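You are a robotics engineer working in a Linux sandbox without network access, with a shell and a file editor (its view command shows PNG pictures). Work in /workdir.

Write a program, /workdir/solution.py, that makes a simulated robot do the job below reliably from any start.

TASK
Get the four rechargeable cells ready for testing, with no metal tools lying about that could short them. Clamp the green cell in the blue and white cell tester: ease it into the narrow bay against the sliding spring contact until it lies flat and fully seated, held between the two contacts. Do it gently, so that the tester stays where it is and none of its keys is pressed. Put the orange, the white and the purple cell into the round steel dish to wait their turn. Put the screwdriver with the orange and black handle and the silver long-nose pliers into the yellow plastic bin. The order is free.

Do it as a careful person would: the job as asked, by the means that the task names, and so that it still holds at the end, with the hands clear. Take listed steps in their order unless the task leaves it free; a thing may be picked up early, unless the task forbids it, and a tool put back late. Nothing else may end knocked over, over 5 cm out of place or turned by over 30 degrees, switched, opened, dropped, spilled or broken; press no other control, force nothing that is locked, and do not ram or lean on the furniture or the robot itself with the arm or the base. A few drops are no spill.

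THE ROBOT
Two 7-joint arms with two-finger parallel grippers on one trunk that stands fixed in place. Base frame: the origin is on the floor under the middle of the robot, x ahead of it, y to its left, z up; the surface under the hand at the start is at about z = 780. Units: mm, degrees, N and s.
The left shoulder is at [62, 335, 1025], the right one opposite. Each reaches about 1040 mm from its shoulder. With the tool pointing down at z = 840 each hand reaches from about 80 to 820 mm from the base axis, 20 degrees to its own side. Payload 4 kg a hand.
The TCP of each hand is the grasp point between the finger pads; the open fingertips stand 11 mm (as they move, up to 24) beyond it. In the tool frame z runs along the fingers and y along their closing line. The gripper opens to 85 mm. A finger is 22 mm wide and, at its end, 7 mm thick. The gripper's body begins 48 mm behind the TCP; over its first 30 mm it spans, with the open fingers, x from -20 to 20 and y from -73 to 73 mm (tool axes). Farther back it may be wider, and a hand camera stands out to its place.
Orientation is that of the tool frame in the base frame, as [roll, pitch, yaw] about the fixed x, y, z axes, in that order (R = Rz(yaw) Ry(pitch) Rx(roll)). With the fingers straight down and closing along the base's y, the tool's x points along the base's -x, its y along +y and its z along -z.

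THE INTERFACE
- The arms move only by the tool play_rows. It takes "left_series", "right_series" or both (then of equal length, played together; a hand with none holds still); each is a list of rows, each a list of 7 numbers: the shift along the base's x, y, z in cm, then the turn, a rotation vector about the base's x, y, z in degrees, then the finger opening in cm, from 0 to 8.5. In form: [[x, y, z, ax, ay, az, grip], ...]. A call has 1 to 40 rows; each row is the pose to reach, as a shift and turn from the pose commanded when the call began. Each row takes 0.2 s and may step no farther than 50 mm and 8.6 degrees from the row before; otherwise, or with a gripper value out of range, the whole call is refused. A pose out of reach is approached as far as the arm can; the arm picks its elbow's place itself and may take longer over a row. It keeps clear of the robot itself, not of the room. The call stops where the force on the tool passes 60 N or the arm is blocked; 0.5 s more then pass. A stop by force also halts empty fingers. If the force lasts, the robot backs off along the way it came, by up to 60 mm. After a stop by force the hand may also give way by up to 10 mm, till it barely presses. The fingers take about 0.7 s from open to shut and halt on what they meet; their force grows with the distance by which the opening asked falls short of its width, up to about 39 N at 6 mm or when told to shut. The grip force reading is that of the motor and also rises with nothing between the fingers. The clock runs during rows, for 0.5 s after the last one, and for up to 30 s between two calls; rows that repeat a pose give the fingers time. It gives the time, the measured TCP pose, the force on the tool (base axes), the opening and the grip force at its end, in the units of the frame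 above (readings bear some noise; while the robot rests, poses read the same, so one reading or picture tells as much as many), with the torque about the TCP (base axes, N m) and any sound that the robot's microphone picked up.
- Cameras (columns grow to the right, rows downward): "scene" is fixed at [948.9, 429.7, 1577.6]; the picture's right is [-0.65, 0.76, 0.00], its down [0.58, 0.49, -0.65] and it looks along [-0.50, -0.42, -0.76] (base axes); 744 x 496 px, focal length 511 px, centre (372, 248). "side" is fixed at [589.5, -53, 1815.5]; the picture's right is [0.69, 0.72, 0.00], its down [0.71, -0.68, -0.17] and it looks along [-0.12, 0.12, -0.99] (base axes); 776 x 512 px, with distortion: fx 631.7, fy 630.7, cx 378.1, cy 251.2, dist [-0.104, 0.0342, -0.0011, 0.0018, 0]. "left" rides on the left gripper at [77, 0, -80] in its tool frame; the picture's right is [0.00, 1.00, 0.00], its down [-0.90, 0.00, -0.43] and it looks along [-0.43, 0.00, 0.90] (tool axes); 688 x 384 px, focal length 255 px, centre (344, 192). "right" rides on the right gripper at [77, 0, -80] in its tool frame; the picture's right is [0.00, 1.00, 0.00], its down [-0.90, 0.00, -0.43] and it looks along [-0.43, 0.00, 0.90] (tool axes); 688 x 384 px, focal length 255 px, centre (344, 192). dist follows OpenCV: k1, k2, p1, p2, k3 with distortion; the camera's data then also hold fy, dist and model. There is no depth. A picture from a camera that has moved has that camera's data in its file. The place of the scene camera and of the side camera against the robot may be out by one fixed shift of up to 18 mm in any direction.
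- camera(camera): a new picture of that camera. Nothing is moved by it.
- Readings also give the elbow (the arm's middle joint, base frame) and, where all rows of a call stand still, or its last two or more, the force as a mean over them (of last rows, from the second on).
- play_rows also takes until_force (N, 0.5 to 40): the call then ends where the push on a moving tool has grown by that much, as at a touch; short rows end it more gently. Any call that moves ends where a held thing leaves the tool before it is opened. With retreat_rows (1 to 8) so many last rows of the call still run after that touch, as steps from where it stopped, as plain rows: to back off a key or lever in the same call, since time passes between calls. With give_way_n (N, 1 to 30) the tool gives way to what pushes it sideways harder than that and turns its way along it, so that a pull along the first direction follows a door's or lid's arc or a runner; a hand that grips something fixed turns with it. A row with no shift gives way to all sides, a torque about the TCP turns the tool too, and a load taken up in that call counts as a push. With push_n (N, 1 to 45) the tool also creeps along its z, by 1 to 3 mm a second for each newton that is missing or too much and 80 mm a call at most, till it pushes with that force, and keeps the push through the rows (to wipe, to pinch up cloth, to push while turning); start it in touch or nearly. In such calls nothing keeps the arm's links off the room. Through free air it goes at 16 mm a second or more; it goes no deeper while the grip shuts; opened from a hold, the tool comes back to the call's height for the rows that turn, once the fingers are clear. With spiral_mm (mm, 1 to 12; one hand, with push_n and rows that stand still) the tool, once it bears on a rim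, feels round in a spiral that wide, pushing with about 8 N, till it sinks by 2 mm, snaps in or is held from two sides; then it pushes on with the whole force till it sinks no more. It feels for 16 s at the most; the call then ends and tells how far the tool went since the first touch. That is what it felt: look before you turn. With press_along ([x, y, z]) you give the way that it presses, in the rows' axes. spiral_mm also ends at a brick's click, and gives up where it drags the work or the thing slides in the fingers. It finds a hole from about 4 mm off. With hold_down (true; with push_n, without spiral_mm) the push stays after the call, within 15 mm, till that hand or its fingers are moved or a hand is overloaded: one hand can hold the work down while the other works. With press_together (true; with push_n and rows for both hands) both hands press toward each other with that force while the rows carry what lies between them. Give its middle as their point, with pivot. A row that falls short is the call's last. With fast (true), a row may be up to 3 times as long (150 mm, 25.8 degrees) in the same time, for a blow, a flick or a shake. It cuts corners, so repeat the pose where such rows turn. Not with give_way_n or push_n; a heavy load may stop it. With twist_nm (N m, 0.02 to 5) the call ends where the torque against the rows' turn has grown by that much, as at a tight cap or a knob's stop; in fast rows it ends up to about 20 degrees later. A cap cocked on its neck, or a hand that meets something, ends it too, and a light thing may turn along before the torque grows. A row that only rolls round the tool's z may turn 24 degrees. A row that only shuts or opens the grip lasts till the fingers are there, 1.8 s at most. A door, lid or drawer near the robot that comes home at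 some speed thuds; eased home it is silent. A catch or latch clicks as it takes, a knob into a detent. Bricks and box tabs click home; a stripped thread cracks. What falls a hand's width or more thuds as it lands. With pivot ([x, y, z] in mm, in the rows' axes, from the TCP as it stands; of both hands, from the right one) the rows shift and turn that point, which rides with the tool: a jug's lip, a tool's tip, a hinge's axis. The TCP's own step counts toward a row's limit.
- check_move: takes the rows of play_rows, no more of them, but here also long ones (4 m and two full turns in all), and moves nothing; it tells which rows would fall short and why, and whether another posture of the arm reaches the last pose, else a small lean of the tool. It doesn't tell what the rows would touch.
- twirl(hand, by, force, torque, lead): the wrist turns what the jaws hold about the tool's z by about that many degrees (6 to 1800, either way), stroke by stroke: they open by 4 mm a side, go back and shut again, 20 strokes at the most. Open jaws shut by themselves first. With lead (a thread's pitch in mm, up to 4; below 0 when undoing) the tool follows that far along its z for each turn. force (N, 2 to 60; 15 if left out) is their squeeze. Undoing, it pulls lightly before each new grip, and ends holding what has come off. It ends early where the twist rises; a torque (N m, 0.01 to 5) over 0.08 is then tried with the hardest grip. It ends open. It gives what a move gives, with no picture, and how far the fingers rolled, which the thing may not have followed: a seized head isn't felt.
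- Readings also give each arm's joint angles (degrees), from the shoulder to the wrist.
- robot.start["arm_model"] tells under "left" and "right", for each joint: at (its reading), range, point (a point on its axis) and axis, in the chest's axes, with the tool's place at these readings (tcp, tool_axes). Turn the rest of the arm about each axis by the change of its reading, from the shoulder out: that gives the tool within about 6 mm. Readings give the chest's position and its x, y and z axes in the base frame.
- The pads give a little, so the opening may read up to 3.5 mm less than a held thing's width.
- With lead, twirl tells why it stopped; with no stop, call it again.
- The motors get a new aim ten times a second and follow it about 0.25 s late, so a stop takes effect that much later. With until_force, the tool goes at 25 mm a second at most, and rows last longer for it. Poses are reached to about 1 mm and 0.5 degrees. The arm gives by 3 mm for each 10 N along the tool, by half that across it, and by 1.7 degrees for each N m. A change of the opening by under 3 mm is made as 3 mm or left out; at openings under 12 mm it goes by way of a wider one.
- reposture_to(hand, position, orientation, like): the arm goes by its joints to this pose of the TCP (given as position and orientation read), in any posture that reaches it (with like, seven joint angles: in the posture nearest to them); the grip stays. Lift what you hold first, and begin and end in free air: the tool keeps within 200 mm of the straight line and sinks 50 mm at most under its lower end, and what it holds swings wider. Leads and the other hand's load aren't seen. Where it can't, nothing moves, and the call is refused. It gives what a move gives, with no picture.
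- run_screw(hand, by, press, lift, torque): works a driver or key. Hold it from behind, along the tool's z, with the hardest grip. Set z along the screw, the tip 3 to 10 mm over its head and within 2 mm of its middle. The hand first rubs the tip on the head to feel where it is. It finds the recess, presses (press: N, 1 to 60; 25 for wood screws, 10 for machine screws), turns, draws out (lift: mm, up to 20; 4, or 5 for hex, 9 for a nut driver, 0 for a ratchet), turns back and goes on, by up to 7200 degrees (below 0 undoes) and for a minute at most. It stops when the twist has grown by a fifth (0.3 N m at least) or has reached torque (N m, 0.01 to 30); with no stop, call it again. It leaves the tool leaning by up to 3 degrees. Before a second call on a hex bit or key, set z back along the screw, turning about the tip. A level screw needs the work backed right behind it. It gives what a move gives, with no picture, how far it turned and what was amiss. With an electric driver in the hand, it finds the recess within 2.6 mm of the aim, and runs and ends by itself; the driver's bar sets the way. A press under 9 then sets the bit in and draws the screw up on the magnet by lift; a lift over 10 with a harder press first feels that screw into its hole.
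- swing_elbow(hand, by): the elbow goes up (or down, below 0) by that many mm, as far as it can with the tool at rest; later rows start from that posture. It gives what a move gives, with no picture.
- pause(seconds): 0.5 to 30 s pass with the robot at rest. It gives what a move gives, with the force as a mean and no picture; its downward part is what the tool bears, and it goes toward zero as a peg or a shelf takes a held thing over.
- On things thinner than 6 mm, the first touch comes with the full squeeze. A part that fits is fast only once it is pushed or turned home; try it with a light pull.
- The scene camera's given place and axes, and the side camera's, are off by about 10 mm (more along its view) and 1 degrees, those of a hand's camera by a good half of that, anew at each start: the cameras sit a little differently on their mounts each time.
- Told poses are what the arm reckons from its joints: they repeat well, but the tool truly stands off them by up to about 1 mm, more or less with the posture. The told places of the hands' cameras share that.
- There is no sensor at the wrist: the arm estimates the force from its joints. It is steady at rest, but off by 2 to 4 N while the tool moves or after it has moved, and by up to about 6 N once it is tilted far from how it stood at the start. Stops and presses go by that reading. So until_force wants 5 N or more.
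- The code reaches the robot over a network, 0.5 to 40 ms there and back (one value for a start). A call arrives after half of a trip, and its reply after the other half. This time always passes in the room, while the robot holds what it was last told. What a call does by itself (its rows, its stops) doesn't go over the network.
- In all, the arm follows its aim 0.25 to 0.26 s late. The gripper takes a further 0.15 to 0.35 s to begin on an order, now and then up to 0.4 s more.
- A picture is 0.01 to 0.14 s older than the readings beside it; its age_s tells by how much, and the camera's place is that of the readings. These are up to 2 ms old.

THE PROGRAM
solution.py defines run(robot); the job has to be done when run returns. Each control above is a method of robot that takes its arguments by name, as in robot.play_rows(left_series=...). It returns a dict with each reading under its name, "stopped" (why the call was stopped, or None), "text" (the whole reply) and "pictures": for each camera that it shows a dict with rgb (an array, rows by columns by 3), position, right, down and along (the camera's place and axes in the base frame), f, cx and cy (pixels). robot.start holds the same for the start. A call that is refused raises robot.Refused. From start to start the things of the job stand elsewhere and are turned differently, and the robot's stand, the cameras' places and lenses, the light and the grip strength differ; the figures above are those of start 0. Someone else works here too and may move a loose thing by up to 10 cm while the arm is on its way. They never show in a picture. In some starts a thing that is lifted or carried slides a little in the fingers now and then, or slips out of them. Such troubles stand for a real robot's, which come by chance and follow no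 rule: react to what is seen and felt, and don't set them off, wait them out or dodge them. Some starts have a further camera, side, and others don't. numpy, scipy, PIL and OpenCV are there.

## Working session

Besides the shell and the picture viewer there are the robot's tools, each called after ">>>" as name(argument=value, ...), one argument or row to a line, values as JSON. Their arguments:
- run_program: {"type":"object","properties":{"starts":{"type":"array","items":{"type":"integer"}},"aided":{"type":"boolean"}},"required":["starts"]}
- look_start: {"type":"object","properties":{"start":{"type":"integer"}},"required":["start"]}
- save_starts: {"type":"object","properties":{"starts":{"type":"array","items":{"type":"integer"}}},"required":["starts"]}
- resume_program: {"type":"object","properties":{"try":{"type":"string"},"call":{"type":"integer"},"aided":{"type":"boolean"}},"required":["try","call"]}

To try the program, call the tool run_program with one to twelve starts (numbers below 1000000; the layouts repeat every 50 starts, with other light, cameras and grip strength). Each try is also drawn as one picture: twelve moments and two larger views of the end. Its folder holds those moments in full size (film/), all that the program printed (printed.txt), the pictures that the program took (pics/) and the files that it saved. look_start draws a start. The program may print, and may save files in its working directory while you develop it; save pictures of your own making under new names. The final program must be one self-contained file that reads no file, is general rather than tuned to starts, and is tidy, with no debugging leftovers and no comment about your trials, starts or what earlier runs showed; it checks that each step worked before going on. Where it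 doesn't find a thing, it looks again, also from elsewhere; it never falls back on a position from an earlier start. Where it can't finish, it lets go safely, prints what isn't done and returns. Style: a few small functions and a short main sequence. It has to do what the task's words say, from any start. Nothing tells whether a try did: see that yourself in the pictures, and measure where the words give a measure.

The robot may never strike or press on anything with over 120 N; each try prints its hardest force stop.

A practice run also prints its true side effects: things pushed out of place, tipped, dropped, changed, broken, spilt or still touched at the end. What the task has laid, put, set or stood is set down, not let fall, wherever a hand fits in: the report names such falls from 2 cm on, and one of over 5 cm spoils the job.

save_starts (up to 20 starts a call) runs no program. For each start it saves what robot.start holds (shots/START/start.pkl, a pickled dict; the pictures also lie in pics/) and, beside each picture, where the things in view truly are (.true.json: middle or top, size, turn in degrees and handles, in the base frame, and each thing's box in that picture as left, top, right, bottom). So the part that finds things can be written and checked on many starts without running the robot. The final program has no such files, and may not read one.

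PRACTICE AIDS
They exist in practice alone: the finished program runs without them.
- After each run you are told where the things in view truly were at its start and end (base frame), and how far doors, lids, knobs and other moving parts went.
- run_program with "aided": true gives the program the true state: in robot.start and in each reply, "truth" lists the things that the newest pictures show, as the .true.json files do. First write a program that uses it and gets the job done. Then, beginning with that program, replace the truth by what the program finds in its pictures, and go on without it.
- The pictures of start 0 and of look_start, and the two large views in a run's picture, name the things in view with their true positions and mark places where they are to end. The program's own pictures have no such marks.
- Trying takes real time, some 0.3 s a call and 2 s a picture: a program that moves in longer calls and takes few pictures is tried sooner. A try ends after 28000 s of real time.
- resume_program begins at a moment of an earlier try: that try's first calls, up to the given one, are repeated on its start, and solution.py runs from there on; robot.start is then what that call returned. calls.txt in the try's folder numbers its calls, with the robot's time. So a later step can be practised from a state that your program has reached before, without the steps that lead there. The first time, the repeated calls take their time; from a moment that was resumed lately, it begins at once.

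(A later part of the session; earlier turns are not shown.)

```bash
cd /workdir && ls . src dev runs | head -100 && cat src/a_head.py src/b_things.py
```

```text
.:
dev
pics
runs
shots
solution.py
src
start0
view

dev:
ba.py
build.sh
c1.py
hook_log.py
hook_truth.py
lib0.py
logs.py
mont.py
mounts.pkl
p1.py
q1.py
q2.py
summ.py
t1.py
t2.py
t3.py
t4.py
t5.py
tr.py
vis.py

runs:
003_start0
004_start8
005_start8
006_start8
007_start8
008_start8
009_start8
010_start0
010_start28
011_start1
011_start10
011_start12
011_start13
011_start2
011_start21
011_start29
011_start3
011_start5
011_start6
011_start7
011_start9

src:
a_head.py
b_things.py
c_see.py
d_arm.py
e_plan.py
f_job.py
"""Clamp the green cell in the tester, lay the other cells in the dish and the tools in the bin.

Things are found in the hand cameras' pictures by fitting their outlines. Poses are 4 x 4
matrices in the base frame; lengths are in mm and angles in degrees.
"""
from collections import namedtuple
from dataclasses import dataclass
from itertools import product

import cv2
import numpy as np
from scipy.optimize import least_squares
from scipy.spatial.transform import Rotation

BENCH = 780.0      # height of the bench top
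TRAVEL = 990.0     # at this height the hand and its load clear everything on the bench
REACH = 724.0      # greatest distance from shoulder to wrist
HAND = 310.0       # from the wrist to the TCP
TOUCH = 9.0        # force in N that ends a guarded move
SPREAD = 16.0      # by this much the fingers open wider than what they grip
PIXEL = 2.0        # mm to a pixel of a plan view
ATTEMPTS = 5


class Trouble(Exception):
    """A step did not work."""


# ---------------------------------------------------------------- geometry

def frame(x=0.0, y=0.0, z=0.0, yaw=0.0, pitch=0.0, roll=0.0):
    """The pose with this shift and turn; a stack of poses if given arrays."""
    values = np.stack(np.broadcast_arrays(x, y, z, roll, pitch, yaw), -1).astype(float)
    pose = np.zeros(values.shape[:-1] + (4, 4))
    pose[..., :3, :3] = Rotation.from_euler('xyz', values[..., 3:], degrees=True).as_matrix()
    pose[..., :3, 3] = values[..., :3]
    pose[..., 3, 3] = 1
    return pose


DOWN = frame(pitch=180)
inverse = np.linalg.inv


def carry(pose, points):
    """Points of a pose's own frame in the frame outside it."""
    return np.asarray(points, float) @ np.swapaxes(pose[..., :3, :3], -1, -2) + pose[..., None, :3, 3]


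def unit(vectors):
    return vectors / np.linalg.norm(vectors, axis=-1, keepdims=True)


def heading(pose):
    return np.degrees(np.arctan2(pose[..., 1, 0], pose[..., 0, 0]))


def apart(a, b):
    """Distance between two poses, seen from above."""
    return np.hypot(a[..., 0, 3] - b[..., 0, 3], a[..., 1, 3] - b[..., 1, 3])


def grid(*axes):
    """All combinations of the values on the axes, as one array for each axis."""
    return np.array(list(product(*axes)), float).T


def beads(rods):
    """Balls (x, y, z, radius) strung along rods (start, end, radius)."""
    return np.vstack([np.linspace((*a, r), (*b, r), 2 + int(np.linalg.norm(np.subtract(a, b)) / r))
                      for a, b, r in rods])


def fingertip(gap):
    """How far the fingertips stand beyond the TCP."""
    return np.sqrt(57.5 ** 2 - (gap / 2 - 5.5) ** 2) - 33


def hand_balls(gap):
    """The gripper and its camera as balls in the tool frame."""
    y, z = gap / 2, fingertip(gap)
    crank = np.arccos((y - 5.5) / 57.5) - 0.99
    knuckle = (0, 30.6 + 31.7 * np.cos(crank), -84 + 31.7 * np.sin(crank))
    joint = (0, y + 25.5, z - 51)
    rods = [((x, y + 3.5, z - 3.5), (x, y + 3.5, z - 12), 3.5) for x in (-7.5, 0, 7.5)]
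    rods += [((x, y + 6.5, z - 13), (x, y + 8, z - 42), 6.5) for x in (-5, 5)]
    rods += [((x, y + 8, z - 44), (x, 13, -78), 7) for x in (-13, 13)]
    rods += [((0, y + 8, z - 42), joint, 7), (joint, knuckle, 6.5), (knuckle, (0, 30, -84), 6.5),
             ((0, 15, -85), (0, 15, -110), 24), ((0, 0, -140), (0, 0, -300), 40),
             ((82, 5, -100), (40, 5, -135), 18), ((-44, 5, -98), (-44, 5, -120), 15),
             ((60, 0, -165), (60, 25, -165), 24)]
    half = beads(rods)
    return np.vstack([half, half * [1, -1, 1, 1]])


def clearance(poses, balls, things):
    """For each pose, the room between its balls and the things, also on the way down to it."""
    points = carry(poses, balls[:, :3])
    room = np.full(len(poses), 99.0)
    for thing in things:
        for a, b, radius, top in thing.shape.walls:
            start, end = carry(thing.pose, [(*a, top), (*b, top)])
            along, offset = (end - start)[:2], points[..., :2] - start[:2]
            share = np.clip(offset @ along / (along @ along), 0, 1)
            beside = np.linalg.norm(offset - share[..., None] * along, axis=-1) - radius
            over = np.maximum(points[..., 2] - start[2], 0)
            distance = np.where(over > 0, np.hypot(np.maximum(beside, 0), over), beside)
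            room = np.minimum(room, (distance - balls[:, 3]).min(-1))
    return room


# ---------------------------------------------------------------- the things

Edge = namedtuple('Edge', 'points normals colour facing round')


@dataclass
class Shape:
    """A thing's build, in a frame that lies on its support with x along the thing."""
    edges: list              # what the cameras see of it
    walls: list              # what is in the hand's way: (start, end, radius, height)
    axis: float              # height of its middle line, or of a container's rim
    body: np.ndarray = None  # balls that stand for it while it is carried
    grips: list = None       # where to grip it: (x, y, yaw, width)
    bite: float = 0          # how far the fingertips go past its middle line
    round: bool = False
    floor: float = 0         # height of a container's floor
    room: tuple = (0, 0)     # half length and breadth of that floor


def edge(corners, height, colour, facing=0, round=False):
    """A line with the colour on its left.

    With facing 1 it shows only from its right side, with -1 only from its left. A round edge is
    the flank of a body turned about the x axis.
    """
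    corners = np.column_stack([corners, np.broadcast_to(height, len(corners))])
    run = np.r_[0, np.cumsum(np.linalg.norm(np.diff(corners, axis=0), axis=1))]
    stations = np.linspace(0, run[-1], int(np.clip(run[-1] / 4, 4, 40)) + 1)
    line = np.column_stack([np.interp(stations, run, column) for column in corners.T])
    normals = np.cross(np.diff(line, axis=0), (0, 0, 1))
    return Edge((line[1:] + line[:-1]) / 2, unit(normals), colour, facing, round)


def both_sides(corners, *rest, **more):
    """An edge on the side of +y, going along -x, and its mirror image."""
    return [edge(corners, *rest, **more), edge([(x, -y) for x, y in corners[::-1]], *rest, **more)]


def ring(radius, start=0, end=360):
    angles = np.radians(np.linspace(start, end, 17))
    return radius * np.column_stack([np.cos(angles), np.sin(angles)])


def cell_shape(colour):
    edges = both_sides([(22, 7), (-22, 7)], 7, colour, round=True)
    for x, facing in product((24.5, -24.5), (1, -1)):
        across = [(x, y * np.sign(x)) for y in (-5, 0, 5)]
        edges.append(edge(across, 7 - facing * np.array([4.4, 6.5, 4.4]), colour, facing))
    return Shape(edges, [((-20, 0), (20, 0), 7, 14)], 7, beads([((-19, 0, 7), (19, 0, 7), 7)]),
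                 grips=[(0, 0, 0, 14)], bite=4, round=True)


def screwdriver_shape():
    edges = both_sides([(28, 13), (8, 16), (-28, 15)], 15, 'dark', round=True)
    edges += both_sides([(56, 13), (36, 13)], 15, 'orange', round=True)
    edges += both_sides([(150, 3), (66, 3)], 15, 'steel', round=True)
    edges += [edge([(34, 8), (34, -8)], 26, 'orange'), edge([(-30, -9), (-30, 9)], 28, 'orange')]
    rods = [(-31, 20, 16), (30, 47, 13), (62, 155, 3.5)]
    return Shape(edges, [((a, 0), (b, 0), r, 15 + r) for a, b, r in rods], 15,
                 beads([((a, 0, 15), (b, 0, 15), r) for a, b, r in rods]),
                 grips=[(0, 0, 0, 32), (10, 0, 0, 32)], bite=10, round=True)


def pliers_shape(opening):
    """The frame lies under the pivot, with x toward the nose."""
    def swung(points):
        return carry(frame(yaw=-opening / 2), [(x, y, 0) for x, y in points])[:, :2].tolist()

    jaw = [(x, -y) for x, y in swung([(44, -1), (13, -6.8), (1, -8.3), (-8, -9)])]
    outer = swung([(-15, 9.5), (-27, 12.8), (-41, 19), (-51, 24), (-64, 28.7), (-77, 31), (-92, 30), (-106, 26)])
    inner = swung([(-105, 22.5), (-92, 25.5), (-78, 26), (-65, 22.7), (-48, 15), (-31, 6.8)])
    edges = [edge for line in (jaw, outer, inner) for edge in both_sides(line, 3.5, 'steel')]
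    spine = [(42, 0), (0, 0), (-20, 0)] + swung([(-50, 19), (-77, 28), (-106, 24)])
    walls = [((a[0], a[1] * side), (b[0], b[1] * side), radius, 7)
             for a, b, radius in zip(spine, spine[1:], (4, 9, 6, 4, 3)) for side in (1, -1)]
    handle = zip(swung([(-57, 22.6), (-76, 28)]), (22, 8))
    grips = [(x, y * side, -side * (slope + opening / 2), 7) for (x, y), slope in handle for side in (1, -1)]
    return Shape(edges, walls, 3.5, beads([((*a, 3.5), (*b, 3.5), r) for a, b, r, _ in walls]),
                 grips=[(-3, 0, 0, 17)] + grips, bite=4.2)


def bin_shape():
    """The low front is at -x."""
    edges = both_sides([(110, 75), (-110, 75)], 125, 'yellow', facing=-1)
    edges += both_sides([(105, 72.5), (-105, 72.5)], 0, 'yellow', facing=1)
    edges += [edge([(117.5, -68), (117.5, 68)], 125, 'yellow', facing=-1),
              edge([(115, -65), (115, 65)], 0, 'yellow', facing=1),
              edge([(-116, 55), (-116, -55)], 65, 'yellow', facing=-1),
              edge([(-115, 65), (-115, -65)], 0, 'yellow', facing=1)]
    walls = [((-116, 73.5 * side), (116, 73.5 * side), 1.5, 125) for side in (1, -1)]
    walls += [((-114, 72 * side), (-114, 64 * side), 3, 125) for side in (1, -1)]
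    walls += [((111.5, -70), (111.5, 70), 6, 125), ((-114, -70), (-114, 70), 3, 66)]
    return Shape(edges, walls, 125, floor=3.5, room=(112, 70))


def dish_shape():
    edges = [edge(ring(73.5, start, start + 90), 42, 'any') for start in range(0, 360, 90)]
    rim = ring(71)
    return Shape(edges, [(a, b, 4, 42) for a, b in zip(rim, rim[1:])], 42, floor=14, room=(60, 60))


def tester_shape():
    """The frame lies under the middle of the bay, with x from the spring to the fixed contact."""
    face = [[(106, 24.5), (-22, 24.5)], [(-22, -44), (106, -44)], [(118, -32), (118, 12)], [(-34.5, -15), (-34.5, -33)]]
    screen = [(73.7, -33.7), (73.7, 21), (107.7, 21), (107.7, -33.7), (73.7, -33.7)]
    edges = [edge(line, 18, 'pale') for line in face + list(zip(screen, screen[1:]))]
    return Shape(edges, [((-26, y), (109, y), 12, 25) for y in (-35, -10, 15.5)], 18, floor=18, room=(30, 12))


class Thing:
    def __init__(self, name, shapes, home=None):
        self.name, self.shapes, self.home = name, shapes, home
        self.shape, self.pose = shapes[0], None
```

```bash
cd /workdir && cat src/c_see.py src/d_arm.py
```

```text
# ---------------------------------------------------------------- seeing

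def colour_maps(rgb):
    """For each colour a picture that is higher where it shows; a clear edge steps by 1 or more."""
    r, g, b = cv2.GaussianBlur(rgb.astype(np.float32), (0, 0), 0.6).transpose(2, 0, 1)
    grey = (r + g + b) / 3 + 15
    light = np.log(grey)
    warmth = cv2.GaussianBlur(((r + g) / 2 - b) / grey, (0, 0), 0.8)
    around = cv2.medianBlur(np.clip(warmth * 100 + 100, 0, 255).astype(np.uint8), 61) / np.float32(100) - 1
    return {'green': (g - np.maximum(r, b)) / 18, 'purple': ((r + b) / 2 - g - 0.2 * abs(b - r)) / 16,
            'orange': (r - g - 0.3 * abs(g - b)) / 18, 'yellow': (np.minimum(r, g) - b) / 25,
            'pale': r / 35, 'dark': -light / 0.25, 'any': light / 0.15,
            'white': (light + 3 * abs(warmth - around)) / 0.15,
            'steel': (4 * abs(warmth - around) - light) / 0.2}


def sample(image, pixels):
    """The image's values at a table of (column, row) places."""
    places = (pixels - 0.5).astype(np.float32)
    return cv2.remap(image, places, None, cv2.INTER_LINEAR, borderMode=cv2.BORDER_REPLICATE)


class View:
    """A picture from a hand camera, with a mask of what the hand and its load leave free."""

    def __init__(self, picture, arm):
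        self.arm, self.tool = arm, arm.pose
        self.focal, self.centre = picture['f'], np.array([picture['cx'], picture['cy']])
        self.maps = colour_maps(picture['rgb'])
        self.free = np.zeros(picture['rgb'].shape[:2], np.uint8)
        self.free[4:-4, 4:-4] = 1
        self.hide(inverse(arm.mount), hand_balls(arm.gap))
        if arm.load:
            self.hide(inverse(arm.grasp.tool @ arm.mount), arm.load.shape.body)

    def local(self, pose):
        """A pose as the camera sees it."""
        return inverse(self.tool @ self.arm.mount) @ pose

    def pixels(self, points):
        return points[..., :2] / np.maximum(points[..., 2:], 1) * self.focal + self.centre

    def hide(self, pose, balls):
        centres = carry(pose, balls[:, :3])
        for pixel, depth, radius in zip(self.pixels(centres), centres[:, 2], balls[:, 3]):
            if depth > 40:
                cv2.circle(self.free, pixel.astype(int).tolist(), int(radius * self.focal / depth) + 2, 0, -1)

    def shows(self, pixels):
        column, row = np.clip(pixels, 0, np.subtract(self.free.shape[::-1], 1)).astype(int).T
        return self.free[row, column].T > 0


Trace = namedtuple('Trace', 'points across pixels weights match share')


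def trace(view, line, pose, span):
    """Where an edge truly runs in a picture, within span mm of where the pose puts it."""
    eye = inverse(pose)[:3, 3]
    points = line.points
    due = line.facing * ((eye - points) * line.normals).sum(1) >= 0
    if line.round:
        centres = points * (1, 0, 1)
        points = centres + points[:, 1:2] * unit(np.cross((1, 0, 0), centres - eye))
    local = carry(pose, points)
    pixels = view.pixels(local)
    along = unit(view.pixels(carry(pose, points + np.cross((0, 0, 1), line.normals))) - pixels)
    keep = due & view.shows(pixels)
    if keep.sum() < 3:
        return None
    points, pixels, along = points[keep], pixels[keep], along[keep]
    across = along[:, ::-1] * (-1, 1)
    scale = view.focal / np.median(local[keep, 2])
    width = max(span * scale, 1.5)
    offsets = np.arange(-np.ceil(width) - 2, np.ceil(width) + 2.1, 0.5)
    rays = pixels[:, None] + offsets[:, None] * across[:, None]
    profile = sum(sample(view.maps[line.colour], rays + k * along[:, None]) for k in (-1, 0, 1)) / 3
    step, offsets = profile[:, :-6] - profile[:, 6:], offsets[3:-3]
    step = abs(step) if line.colour == 'any' else step
    best = 1 + (step * np.exp(-0.5 * (offsets / width) ** 2))[:, 1:-1].argmax(1)
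    before, peak, after = (step[np.arange(len(step)), best + k] for k in (-1, 0, 1))
    shift = offsets[best] + np.clip((after - before) / np.maximum(2 * peak - before - after, 1e-3) / 4, -2, 2)
    weights = np.clip(peak, 0, 1)
    match = np.mean(weights * np.exp(-0.5 * (shift / (0.8 + scale)) ** 2))
    return Trace(points, across, pixels + shift[:, None] * across, weights, match, keep.mean())


def fit(views, shape, model, slack, spans):
    """Fit an outline to pictures; give the values found and how well it matches (0 to 1).

    model(values, view) is the thing's pose as that camera sees it, and slack is how far each value
    may be expected to lie from zero. One more value takes up the swelling of blurred edges.
    """
    def traces(view, span):
        found = (trace(view, line, model(values[:-1], view), span) for line in shape.edges)
        return [each for each in found if each]

    def misfit(values):
        parts = [values / (*slack, 0.5) / 2]
        for view, (points, across, pixels, weights) in targets:
            seen = view.pixels(carry(model(values[:-1], view), points))
            parts.append(weights * (((seen - pixels) * across).sum(1) + values[-1]))
        return np.concatenate(parts)

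    values = np.zeros(len(slack) + 1)
    for span in spans:
        targets = [(view, [np.concatenate(column) for column in list(zip(*found))[:4]])
                   for view in views for found in [traces(view, span)] if found]
        values = least_squares(misfit, values, loss='cauchy', f_scale=0.3 + span / 5, max_nfev=8).x
    found = [each for view in views for each in traces(view, 2)]
    expected = len(views) * sum(0.5 if line.facing else 1 for line in shape.edges)
    shares = sum(each.share for each in found)
    return values[:-1], sum(each.match * each.share for each in found) / max(shares, 0.6 * expected)


def candidates(view, shape, height, centre, radius, count=4):
    """The likeliest places of an outline, from a plan view of the picture at that height."""
    lines = [line for line in shape.edges if line.facing <= 0 and abs(line.points[0, 2] - shape.axis) < 20]
    points = np.vstack([line.points for line in lines])
    middle = np.r_[(points.min(0) + points.max(0))[:2] / 2, 0]
    extent = np.linalg.norm((points - middle)[:, :2], axis=1).max()
    half, margin = int(radius / PIXEL), int(extent / PIXEL) + 2
    ticks = np.arange(-half - margin, half + margin) * PIXEL
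    plan = np.stack(np.broadcast_arrays(centre[0] + ticks, centre[1] + ticks[:, None], height + shape.axis), -1)
    pixels = view.pixels(carry(view.local(frame()), plan))
    slopes = {}
    for colour in {line.colour for line in lines}:
        flat = cv2.GaussianBlur(sample(cv2.GaussianBlur(view.maps[colour], (0, 0), 0.7), pixels), (0, 0), 0.7)
        slope = -(cv2.Sobel(flat, -1, 1, 0) + 1j * cv2.Sobel(flat, -1, 0, 1)) / 4 * view.shows(pixels)
        slope /= np.hypot(abs(slope), 0.5)
        slope = slope ** 2 if colour == 'any' else slope
        slopes[colour] = slope.real.astype(np.float32), slope.imag.astype(np.float32)

    best, best_yaw = np.zeros((2, 2 * half, 2 * half), np.float32)
    for yaw in np.arange(0, 360, min(np.degrees(5 / extent), 10)):
        score, turn = np.zeros_like(best), frame(yaw=yaw)
        for line in lines:
            stride = 1 + len(line.points) // 9
            places = np.rint(carry(turn, line.points[::stride] - middle)[:, :2] / PIXEL).astype(int) + margin
            normals = carry(turn, line.normals[::stride]) @ (1, 1j, 0)
            normals = normals ** (2 if line.colour == 'any' else 1) / len(places) / len(lines)
            for (column, row), normal in zip(places, normals):
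                for slope, weight in zip(slopes[line.colour], (normal.real, normal.imag)):
                    cv2.scaleAdd(slope[row:row + 2 * half, column:column + 2 * half], weight, score, score)
        best_yaw[score > best] = yaw
        best = np.maximum(best, score)

    found = []
    for _ in range(count):
        row, column = np.unravel_index(best.argmax(), best.shape)
        if best[row, column] > 0.15:
            x, y = plan[row + margin, column + margin, :2]
            found.append(frame(x, y, height, best_yaw[row, column]) @ frame(*-middle))
        cv2.circle(best, (int(column), int(row)), 5, 0, -1)
    return found


def refine(view, shape, pose):
    """The pose on its support that matches a picture best, and how well."""
    def moved(values):
        return pose @ frame(values[0], values[1], 0, values[2])

    values, match = fit([view], shape, lambda values, view: view.local(moved(values)), (10, 10, 10), (7, 4, 2))
    return match, moved(values)


def fit_mount(arm, thing, views):
    """Find how the camera sits on the hand, from views of one thing from several sides."""
    def model(values, view):
        return inverse(view.tool @ arm.mount @ frame(*values[3:])) @ thing.pose @ frame(*values[:2], 0, values[2])

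    values, match = fit(views, thing.shape, model, (10, 10, 5, 6, 6, 6, 0.7, 0.7, 0.7), (14, 8, 4, 2, 1))
    arm.mount = arm.mount @ frame(*values[3:])
    thing.pose = thing.pose @ frame(*values[:2], 0, values[2])
    return match


# ---------------------------------------------------------------- the arms

class Arm:
    def __init__(self, robot, side):
        self.robot, self.side = robot, side
        self.sign = 1 if side == 'left' else -1
        self.shoulder = frame(62, 335 * self.sign, 1025)
        self.mount = frame(77, 0, -80, yaw=90, roll=-25.4)
        self.other, self.parked = None, False
        self.load = self.grasp = None
        self.read(robot.start)
        self.aim, self.grip = self.pose, 85.0

    def read(self, reply):
        self.pose = frame(*reply[self.side + '_position'], *reply[self.side + '_orientation'][::-1])
        self.gap = reply[self.side + '_finger_gap']

    def wrist(self, pose):
        """The wrist's place as seen from the shoulder."""
        return pose[..., :3, 3] - HAND * pose[..., :3, 2] - self.shoulder[:3, 3]

    def posture(self, pose):
        """Shoulder and wrist angles of the elbow-up posture for a pose."""
        wrist = self.wrist(pose)
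        bearing = np.degrees(np.arctan2(wrist[..., 1], wrist[..., 0]))
        return -self.sign * bearing, self.sign * (bearing - heading(pose @ DOWN)) % 360 - 180

    def strain(self, poses):
        """A cost for poses that are out of reach or twist the wrist near its end."""
        beyond = np.linalg.norm(self.wrist(poses), axis=-1) > REACH
        return 100 * beyond + np.maximum(abs(self.posture(poses)[1]) - 120, 0) / 15

    def above(self, pose, rise=None):
        """The pose raised, by default to the travel height, and drawn in to stay in reach."""
        raised = frame(z=max(TRAVEL - pose[2, 3], 0) if rise is None else rise) @ pose
        wrist = self.wrist(raised)
        share = np.sqrt(REACH ** 2 - wrist[2] ** 2) / np.hypot(*wrist[:2])
        return frame(*wrist[:2] * min(share - 1, 0)) @ raised

    def move(self, goal, grip=None, step=40.0, settle=0, **guard):
        """Go straight to a pose; tell whether the hand got there."""
        self.grip = self.grip if grip is None else min(grip, 85.0)
        shift = goal[:3, 3] - self.aim[:3, 3]
        turn = Rotation.from_matrix(goal[:3, :3] @ self.aim[:3, :3].T).as_rotvec(degrees=True)
        count = min(1 + int(max(np.linalg.norm(shift) / step, np.linalg.norm(turn) / 7)), 36)
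        shares = [k / count for k in range(1, count + 1)] + [1] * settle
        rows = [np.r_[shift * s / 10, turn * s, self.grip / 10].tolist() for s in shares]
        reply = self.robot.play_rows(**{self.side + '_series': rows}, **guard)
        self.read(reply)
        arrived = not reply['stopped'] and 'out of reach' not in reply['text']
        self.aim = goal if arrived else self.pose
        return arrived

    def set_grip(self, grip):
        self.move(self.aim, grip, settle=3)

    def lower(self, goal):
        """Go down gently, stopping at a touch; tell how far the hand is from the goal."""
        self.move(goal, step=10, until_force=TOUCH)
        return np.linalg.norm(self.pose[:3, 3] - goal[:3, 3])

    def rise(self):
        if self.aim[2, 3] < TRAVEL - 100:
            self.move(self.above(self.aim, 30), step=15)
        if self.aim[2, 3] < TRAVEL - 10:
            self.move(self.above(self.aim))

    def swing(self, goal):
        """Rise, then go through free air to a pose, in the elbow-up posture."""
        self.rise()
        shoulder, wrist = self.posture(goal)
        reply = self.robot.reposture_to(
            hand=self.side, position=goal[:3, 3].tolist(),
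            orientation=Rotation.from_matrix(goal[:3, :3]).as_euler('xyz', degrees=True).tolist(),
            like=[float(shoulder), 30, 0, 80, 0, 70, float(np.clip(wrist, -155, 155))])
        self.read(reply)
        self.aim = self.pose if reply['stopped'] else goal
        if reply['stopped']:
            raise Trouble(f"the arm was stopped ({reply['stopped']})")

    def park(self):
        if not self.parked:
            self.swing(frame(250, 450 * self.sign, 1150, yaw=180 + 30 * self.sign) @ DOWN)
            self.parked = True

    def travel(self, goal):
        self.other.park()
        self.parked = False
        self.swing(self.above(goal))
        if goal[2, 3] < TRAVEL - 5:
            self.lower(goal)

    def look(self):
        picture = self.robot.camera(camera=self.side)['pictures'][self.side]
        return View(picture, self)

    def overlook(self, x, y, height, turn=0):
        """A view from straight above a place on the bench."""
        outward = np.degrees(np.arctan2(y - self.shoulder[1, 3], x - self.shoulder[0, 3]))
        tool = frame(yaw=outward + 180 + turn, pitch=15) @ DOWN
        camera = (tool @ self.mount)[:3, 3]
        self.travel(self.above(frame(*[x, y, BENCH + height] - camera) @ tool, 0))
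        return self.look()

    def holds(self):
        return self.load is not None and max(self.grasp.width - 6, 1.5) < self.gap < self.grasp.width + 5

    def check_hold(self):
        if not self.holds():
            raise Trouble('it is not in the fingers')
```

```bash
cd /workdir && cat src/e_plan.py src/f_job.py
```

```text
# ---------------------------------------------------------------- planning

Grasp = namedtuple('Grasp', 'merit tool width')    # tool: the tool's pose in the thing's frame
Placing = namedtuple('Placing', 'merit thing tool')


def lowest(poses, gaps):
    """Height of the hand's lowest point as the fingers go through these gaps."""
    balls = np.vstack([hand_balls(gap) for gap in gaps])
    return (carry(poses, balls[:, :3])[..., 2] - balls[:, 3]).min(-1)


def neighbours(thing, things, around, radius):
    return [other for other in things
            if other is not thing and other.pose is not None and apart(other.pose, around) < radius]


def plan_grasp(arm, thing, things):
    """The best grip: deep, upright, in reach and clear of the other things."""
    shape, options = thing.shape, []
    leans = np.array([0, 3, 5, 7, 9, 12, 15, 20, 25, 32, 40])
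    leans = np.union1d(leans, -leans)
    flip, pitch, roll = grid((0, 180), leans, leans[abs(leans) < 30])
    for x, y, yaw, width in shape.grips:
        tools = frame(x, y, shape.axis, yaw + flip, pitch, roll) @ DOWN
        tools = tools @ frame(z=shape.bite - fingertip(width))
        lost = np.maximum(1.2 - lowest(tools, (width, width + SPREAD)), 0) / -tools[:, 2, 2]
        tools = tools @ frame(z=-lost)
        room = clearance(thing.pose @ tools, hand_balls(width + SPREAD),
                         neighbours(thing, things, thing.pose, 400))
        merit = (np.minimum(room, 8) + 2 * np.minimum(room - 2, 0) - 10 * (lost / shape.bite) ** 2
                 - abs(pitch) / 12 - abs(roll) / 10 - np.hypot(x, y) / 20 - arm.strain(thing.pose @ tools))
        options.append(Grasp(merit.max(), tools[merit.argmax()], width))
    return max(options, key=lambda grasp: grasp.merit)


def plan_placing(arm, thing, grasp, things):
    """The best place in the thing's home: clear of the walls, and beside what lies there."""
    shape, home = thing.shape, thing.home
    contents = [other for other in neighbours(thing, things, home.pose, 115) if other.home is home]
    length, breadth = home.shape.room
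    x, y, yaw = grid(np.linspace(-length, length, 21), np.linspace(-breadth, breadth, 17), range(0, 360, 10))
    places = home.pose @ frame(x, y, home.shape.floor, yaw)
    places = places[clearance(places, shape.body[::2], [home]) > 5]
    places = places[::1 + len(places) // 700]
    outward = apart(places @ frame(*shape.body[:, :3].mean(0)), home.pose)
    worth = np.minimum(clearance(places, shape.body, contents), 8) / 4 + outward / 30

    level = np.degrees(np.arcsin(grasp.tool[2, 1])) * np.sign(grasp.tool[1, 1])
    index, roll = grid(range(len(places)), np.arange(-18, 19, 6) - level if shape.round else [0])
    places, worth = places[index.astype(int)], worth[index.astype(int)]
    tools = places @ frame(z=shape.axis, roll=roll) @ frame(z=-shape.axis) @ grasp.tool
    gap = grasp.width + SPREAD / 2
    hand = hand_balls(gap)
    room = np.minimum(clearance(tools, hand, [home]), clearance(places, shape.body, [home]))
    drop = np.maximum(places[:, 2, 3] + 0.5 - lowest(tools, (grasp.width, gap)), 0)
    merit = (np.minimum(room, 8) + np.minimum(clearance(tools, hand, contents), 8) / 4 + worth
             - drop - 3 * abs(tools[:, 2, 1]) - arm.strain(tools))
    best = merit.argmax()
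    return Placing(merit[best], places[best], frame(z=drop[best] + 0.5) @ tools[best])


# ---------------------------------------------------------------- the job

LOOKOUTS = [('right', 370, -70), ('right', 630, -80), ('left', 390, 150), ('left', 720, 110)]


def calibrate(arm, thing, heights):
    x, y = carry(thing.pose, [thing.shape.middle])[0, :2]
    views = [arm.overlook(x, y, height, turn) for turn, height in zip((-135, -45, 45, 135), heights * 2)]
    fit_mount(arm, thing, views)


def survey(arms, wanted):
    for turn, height in ((0, 380), (60, 300), (-60, 300)):
        for side, x, y in LOOKOUTS:
            view = arms[side].overlook(x, y, height, turn)
            for thing in wanted:
                spot(thing, view)
        if all(thing.pose is not None for thing in wanted):
            return


def steady(arm, thing, things):
    """Look at a thing and its neighbours again; tell whether all are where they were."""
    view = arm.look()
    if arm.load: gauge(arm, view)
    around = [other for other in neighbours(arm.load, things, thing.pose, 200)]
    before = [other.pose for other in around]
    seen = [other for other in around if spot(other, view)]
    if thing not in seen:
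        thing.pose = None
        raise Trouble(f'the {thing.name} is not where it was')
    return all(apart(other.pose, pose) < 8 for other, pose in zip(around, before))


def pick_up(arms, thing, things):
    options = []
    for arm in [arms['right']] if thing.home.shape is Tester else arms.values():
        grasp = plan_grasp(arm, thing, things)
        onward = 0 if thing.home.shape is Tester else plan_placing(arm, thing, grasp, things).merit
        options.append((grasp.merit + onward, arm, grasp))
    merit, arm, grasp = max(options, key=lambda option: option[0])
    arm.travel(arm.above(thing.pose @ grasp.tool))
    arm.set_grip(grasp.width + SPREAD)
    for rise in (None, 50):
        if rise: arm.lower(arm.above(thing.pose @ grasp.tool, rise))
        if not steady(arm, thing, things):
            raise Trouble('something has moved')
    arm.move(arm.above(thing.pose @ grasp.tool, 40))
    if arm.lower(thing.pose @ grasp.tool) > 3:
        raise Trouble('the fingers met something')
    arm.load, arm.grasp = thing, grasp
    arm.set_grip(0)
    arm.check_hold()
    arm.rise()
    arm.check_hold()
    gauge(arm, arm.look())
    return arm


def let_go(arm):
    arm.check_hold()
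    thing = arm.load
    arm.set_grip(arm.grasp.width + SPREAD / 2)
    thing.pose, arm.load = arm.pose @ inverse(arm.grasp.tool), None


def put_away(arm, thing, things):
    placing = plan_placing(arm, thing, arm.grasp, things)
    target = inverse(thing.home.pose) @ placing.tool
    arm.travel(arm.above(placing.tool))
    for rise in (None, thing.home.shape.hover):
        if rise: arm.lower(arm.above(thing.home.pose @ target, rise))
        arm.check_hold()
        if not steady(arm, thing.home, things):
            raise Trouble('something has moved')
    if arm.lower(thing.home.pose @ target) > 15:
        raise Trouble('the hand met something')
    let_go(arm)
    arm.rise()
    arm.set_grip(85)
    if not spot(thing, arm.look()):
        raise Trouble('it is not to be seen')


def seat(arm, cell, things):
    tester = cell.home

    def tool(along, height, tilt):
        level = np.degrees(np.arcsin(arm.grasp.tool[2, 1])) * np.sign(arm.grasp.tool[1, 1])
        flip = 0 if arm.grasp.tool[0, 0] > 0 else 180
        return (tester.pose @ frame(along, 0, Tester.floor + height, pitch=tilt)
                @ frame(yaw=flip, roll=-level) @ frame(z=-Cell.axis) @ arm.grasp.tool)

    arm.travel(arm.above(tool(-2, 14, 13)))
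    for rise in (None, 40):
        if rise: arm.lower(arm.above(tool(-2, 14, 13), rise))
        arm.check_hold()
        if not steady(arm, tester, things):
            raise Trouble('something has moved')
    arm.move(tool(-2, 40, 13))
    if arm.lower(tool(-2, 14, 13)) > 3:
        raise Trouble('the cell met something')
    arm.move(tool(0.5, 14, 13), step=1)
    for share in (0.5, 1):
        arm.move(tool(0.5 + share / 2, 14 - 4.3 * share, 13 - 13 * share), step=0.7)
    let_go(arm)
    arm.move(arm.above(arm.aim, 25), step=10)
    arm.look()
    top = tester.pose @ frame(0, 0, Tester.floor + 14 + fingertip(0), yaw=180) @ DOWN
    arm.set_grip(0)
    arm.move(arm.above(top, 15))
    arm.move(arm.above(top, -2.5), step=3, settle=2)
    arm.move(arm.above(top, 40), step=15)
    arm.set_grip(85)
    arm.look()
    for yaw in (90, 270):
        arm.travel(tester.pose @ frame(0, 0, 75, yaw=yaw) @ frame(pitch=-10) @ DOWN)
        arm.look()


def transfer(arms, thing, things):
    for _ in range(ATTEMPTS):
        try:
            lost = [other for other in (thing, thing.home) if other.pose is None]
            if lost:
                survey(arms, lost)
            holding = [arm for arm in arms.values() if arm.holds()]
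            arm = holding[0] if holding else pick_up(arms, thing, things)
            (seat if thing.home.shape is Tester else put_away)(arm, thing, things)
            return True
        except Trouble as trouble:
            print(f'{thing.name}: {trouble}')
            for arm in arms.values():
                if arm.load and not arm.holds():
                    arm.load, thing.pose = None, None
                    arm.set_grip(arm.grasp.width + SPREAD)
                arm.rise()
    return False


def run(robot):
    arms = {side: Arm(robot, side) for side in ('left', 'right')}
    arms['left'].other, arms['right'].other = arms['right'], arms['left']
    tester, dish, tub = Thing('tester', Tester, 'blue'), Thing('dish', Dish, 'steel'), Thing('bin', Bin, 'yellow')
    job = [Thing('pliers', Pliers, 'steel', tub), Thing('screwdriver', Screwdriver, 'orange', tub),
           *[Thing(f'{colour} cell', Cell, colour, dish) for colour in ('white', 'purple', 'orange')],
           Thing('green cell', Cell, 'green', tester)]
    things = job + [tester, dish, tub]
    survey(arms, things)
    calibrate(arms['left'], tub, (330, 430))
    calibrate(arms['right'], tester, (200, 300))
    for thing in job:
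        if not transfer(arms, thing, things):
            print(f'Not done: the {thing.name} is not in the {thing.home.name}.')
    survey(arms, things)
    for arm in arms.values():
        arm.park()
```

```bash
cd /workdir && for f in dev/build.sh dev/hook_log.py dev/hook_truth.py dev/tr.py dev/logs.py dev/vis.py dev/c1.py dev/q2.py; do echo "### $f"; cat $f; done
```

```text
### dev/build.sh
#!/bin/bash
cd /workdir
cat src/a_head.py src/b_things.py src/c_see.py src/d_arm.py src/e_plan.py src/f_job.py > solution.py
for h in "$@"; do cat dev/$h.py >> solution.py; done
python3 -c "import ast;ast.parse(open('solution.py').read())"; wc -l solution.py
### dev/hook_log.py

# ======== DEV LOGGING
import pickle as _pk, time as _tm, inspect as _ins, traceback as _tb
_LOG = []; _TRUTH = {}; _OUT = []
_print = print
def note(*a): _OUT.append(' '.join(str(np.round(x, 1)) if isinstance(x, (float, np.ndarray)) else str(x) for x in a))
def print(*a): note('PRINT', *a); _print(*a)
def _stack(): return '/'.join(f.function for f in _ins.stack()[2:6][::-1] if f.function[0] != '_')
_init0 = Arm.__init__
def _init(self, *a):
    self.time = 0; _init0(self, *a); _ARMS[self.side] = self
_ARMS = {}
Arm.__init__ = _init
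_read0 = Arm.read
def _read(self, reply):
    _read0(self, reply); self.reply = reply
    if hasattr(self, 'aim'):
        note('  ', reply['time_s'], self.side, _stack(), self.pose[:3, 3], 'gap', self.gap, 'F', np.array(reply[self.side + '_force']), 'j7', reply[self.side + '_joint angles'][6], reply['stopped'] or '', 'OOR' if 'out of reach' in reply['text'] else '')
Arm.read = _read
def _look(self):
    r = self.robot.camera(camera=self.side); pic = r['pictures'][self.side]
    _TRUTH.clear(); _TRUTH.update({t['name']: t for t in r.get('truth') or []})
    _LOG.append(dict(pic={k: v for k, v in pic.items() if k != 'rgb'}, side=self.side, tool=self.pose, gap=self.gap, truth=dict(_TRUTH), tag=_stack(), mount=self.mount,
                     load=self.load and self.load.name, grasp=self.grasp and tuple(self.grasp), job=_JOB[0], known={t.name: t.pose for t in _THINGS}))
    note('LOOK', len(_LOG) - 1, _LOG[-1]['tag'])
    v = View(pic, self); v.index = len(_LOG) - 1; v.truth = dict(_TRUTH)
    return v
Arm.look = _look
_JOB = [None]; _THINGS = []
_thing0 = Thing.__init__
def _thing(self, *a, **k): _thing0(self, *a, **k); _THINGS.append(self)
Thing.__init__ = _thing
_transfer0 = transfer
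def transfer(arms, thing, *a):
    _JOB[0] = thing.name; note('JOB', thing.name); r = _transfer0(arms, thing, *a); _JOB[0] = None; return r
_run0 = run
def run(robot):
    t0 = _tm.time(); c0 = _tm.process_time()
    try: _run0(robot)
    except Exception: print(_tb.format_exc())
    note('REAL', _tm.time() - t0, 'CPU', _tm.process_time() - c0)
    _pk.dump(_LOG, open('log.pkl', 'wb')); open('log.txt', 'w').write('\n'.join(_OUT) + '\n')
### dev/hook_truth.py

def spot(thing, view):
    t = true_xyzyaw(thing.name, view.truth)
    if t is None: return False
    if thing.pose is not None:
        if thing.shape is Cell and abs((t[3] - heading(thing.pose) + 180) % 360 - 180) > 90: t = (*t[:3], t[3] + 180)
        if apart(thing.pose, frame(*t)) > 6: note('MOVED', thing.name, thing.pose[:3, 3], '->', np.array(t))
    thing.pose = frame(*t); return True
def fit_mount(*a): pass
def gauge(arm, view):
    t = true_xyzyaw(arm.load.name, view.truth)
    if t: note('INHAND', (inverse(arm.pose @ inverse(arm.grasp.tool)) @ frame(*t))[:3, 3], 'tilt', view.truth[NAMES[arm.load.name]]['tilt'])
### dev/tr.py
import numpy as np
NAMES={'green cell':'green rechargeable cell','orange cell':'orange rechargeable cell','white cell':'white rechargeable cell','purple cell':'purple rechargeable cell',
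 'tester':'cell tester bay','dish':'steel parts dish','bin':'hardware bin','screwdriver':'cross screwdriver','pliers':'long-nose pliers'}
def true_xyzyaw(name,T):
    t=T.get(NAMES[name])
    if t is None: return None
    c=np.array(t.get('centre',t.get('top')),float); yaw=t['yaw']
    d=lambda a:np.array([np.cos(np.radians(a)),np.sin(np.radians(a)),0])
    z=c[2]-{'screwdriver':15,'pliers':3.5,'dish':21,'bin':62,'tester':18}.get(name,7)
    if name=='screwdriver': c=c-58*d(yaw)
    elif name=='pliers': c=c+28.2*d(yaw+90)+20.3*d(yaw+180); yaw+=102.4
    elif name=='tester': yaw+=89.5
    else: yaw+=90
    return c[0],c[1],z,yaw
### dev/logs.py
import pickle,glob,cv2,os
import numpy as np
def load(run):
    L=pickle.load(open(run+'/log.pkl','rb')); F=sorted(f for f in glob.glob(run+'/pics/*.png') if not os.path.basename(f).startswith('000') and ('left' in f or 'right' in f))
    F.sort(key=lambda f:int(os.path.basename(f).split('_')[0]))
    assert len(F)==len(L),(len(F),len(L))
    for e,f in zip(L,F): e['file']=f
    return L
def rgb(e): return cv2.imread(e['file'])[...,::-1].copy()
if __name__=='__main__':
    import sys; from mont import mont
    L=load(sys.argv[1]); idx=eval(sys.argv[2])
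    mont([rgb(L[i]) for i in idx],int(sys.argv[3]) if len(sys.argv)>3 else 3,'/workdir/view/a.jpg',list(idx))
### dev/vis.py
import sys,time; sys.path.insert(0,'/workdir/dev')
from logs import *; from tr import *; from mont import mont
exec(''.join(open(f'/workdir/src/{f}.py').read() for f in ('a_head','b_things','c_see')))
from types import SimpleNamespace as NS
Grasp=namedtuple('Grasp','merit tool width')
SH={'tester':tester_shape(),'bin':bin_shape(),'dish':dish_shape(),'screwdriver':screwdriver_shape(),'pliers':pliers_shape(0),**{c+' cell':cell_shape(c) for c in('green','orange','purple','white')}}
M0=frame(77,0,-80,yaw=90,roll=-25.4)
def view(e,arm):
    arm.pose,arm.gap=e['tool'],e['gap']; arm.load=NS(shape=SH[e['load']]) if e['load'] else None; arm.grasp=Grasp(*e['grasp'][:3]) if e['grasp'] else None
    im=rgb(e); v=View({**e['pic'],'rgb':im},arm); v.rgb=im; return v
def tpose(e,name):
    t=true_xyzyaw(name,e['truth'])
    return None if t is None else frame(*t)
def arms_of(run):
    M=pickle.load(open('/workdir/dev/mounts.pkl','rb'))[run]
    return {s:NS(mount=M[s]) for s in M}
def err(name,T,P):
    d=inverse(T)@P; a=heading(d)
    if 'cell' in name: a=(a+90)%180-90
    if name=='dish': a=0; d=P-T
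    return np.array([d[0,3],d[1,3],a])
def draw(v,shape,pose,span=2,k=3,local=False,box=None):
    im=cv2.resize(v.rgb,None,fx=k,fy=k,interpolation=cv2.INTER_CUBIC); P=pose if local else v.local(pose); pts=[]
    for line in shape.edges:
        t=trace(v,line,P,span)
        if t:
            for a,b,w in zip(v.pixels(carry(P,t.points)),t.pixels,t.weights):
                cv2.circle(im,(a*k).astype(int).tolist(),1,(255,0,0),-1); cv2.circle(im,(b*k).astype(int).tolist(),1,(0,255,0) if w>.6 else (0,0,255),-1); pts.append(a*k)
    if box:
        c=(np.min(pts,0)+np.max(pts,0))/2 if pts else np.array(im.shape[1::-1])/2; h=max(np.ptp(pts,axis=0).max()*.6+20,50) if pts else 500
        im=cv2.resize(cv2.getRectSubPix(im,(int(2*h),int(2*h)),tuple(map(float,c))),(box,box),interpolation=cv2.INTER_AREA)
    return im
### dev/c1.py
from vis import *
M={}
for r in sorted(glob.glob('runs/01[01]_*')):
    L=load(r); M[r]={}
    for side,name in (('left','bin'),('right','tester')):
        arm=NS(mount=M0); E=[e for e in L if 'calibrate' in e['tag'] and e['side']==side]; V=[view(e,arm) for e in E]
        T=next(p for p in (tpose(e,name) for e in E) if p is not None)
        t0=time.time(); c=candidates(V[1],SH[name],780,(500,0),400); rs=sorted([refine(V[1],SH[name],p) for p in c],key=lambda a:-a[0]); t1=time.time()
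        th=NS(shape=SH[name],pose=rs[0][1]); m=fit_mount(arm,th,V); d=inverse(M0)@arm.mount
        print(r[5:],side[0],np.round([a[0] for a in rs[:3]],2),err(name,T,rs[0][1]).round(0),f'{m:.2f}',err(name,T,th.pose).round(1),d[:3,3].round(1),Rotation.from_matrix(d[:3,:3]).as_rotvec(degrees=True).round(2),f'{t1-t0:.1f} {time.time()-t1:.1f}')
        M[r][side]=arm.mount
pickle.dump(M,open('dev/mounts.pkl','wb'))
### dev/q2.py
import sys; sys.path.insert(0,'dev')
from logs import *; from tr import *; from mont import mont
exec(open('src/a_head.py').read())
MOUNT=frame(77,0,-80,yaw=90,roll=-25.4)
def crop(e,name,half,k):
    t=true_xyzyaw(name,e['truth'])
    if t is None: return np.zeros((2*half*k,2*half*k,3),'u1')
    p=e['pic']; A=np.array([p['right'],p['down'],p['along']]); c=carry(frame(*t),[(-30 if name=='pliers' else 0,0,7)])[0]
    q=A@(c-p['position']); uv=q[:2]/q[2]*p['f']+[p['cx'],p['cy']]
    im=cv2.getRectSubPix(rgb(e),(2*half,2*half),tuple(map(float,uv)))
    return cv2.resize(im,None,fx=k,fy=k,interpolation=cv2.INTER_CUBIC)
if __name__=='__main__':
  ims=[];lab=[]
  R=sorted(glob.glob('runs/01[01]_*'))[:12]
  LL=[load(r) for r in R]
  e=LL[0][0]; print(inverse(e['tool'])[:3,:3]@np.array([e['pic'][k] for k in ('right','down','along')]).T, MOUNT[:3,:3])
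  for sel,name,h,k in ((lambda L:L[1],'white cell',27,3),(lambda L:[e for e in L if e['job']=='white cell'][0],'white cell',27,3),(lambda L:[e for e in L if e['job']=='white cell'][1],'white cell',81,1),
     (lambda L:[e for e in L if e['job']=='white cell'][-1],'white cell',40,2),(lambda L:L[-1],'white cell',27,3),(lambda L:L[3],'pliers',81,1),(lambda L:[e for e in L if e['job']=='pliers'][0],'pliers',81,1),(lambda L:[e for e in L if e['job']=='pliers'][-1],'pliers',81,1),(lambda L:L[3],'dish',81,1)):
    for r,L in zip(R,LL):
        ims.append(cv2.resize(crop(sel(L),name,h,k),(162,162))); lab.append(r.split('start')[1])
  mont(ims,12,'view/a.jpg',lab)
```

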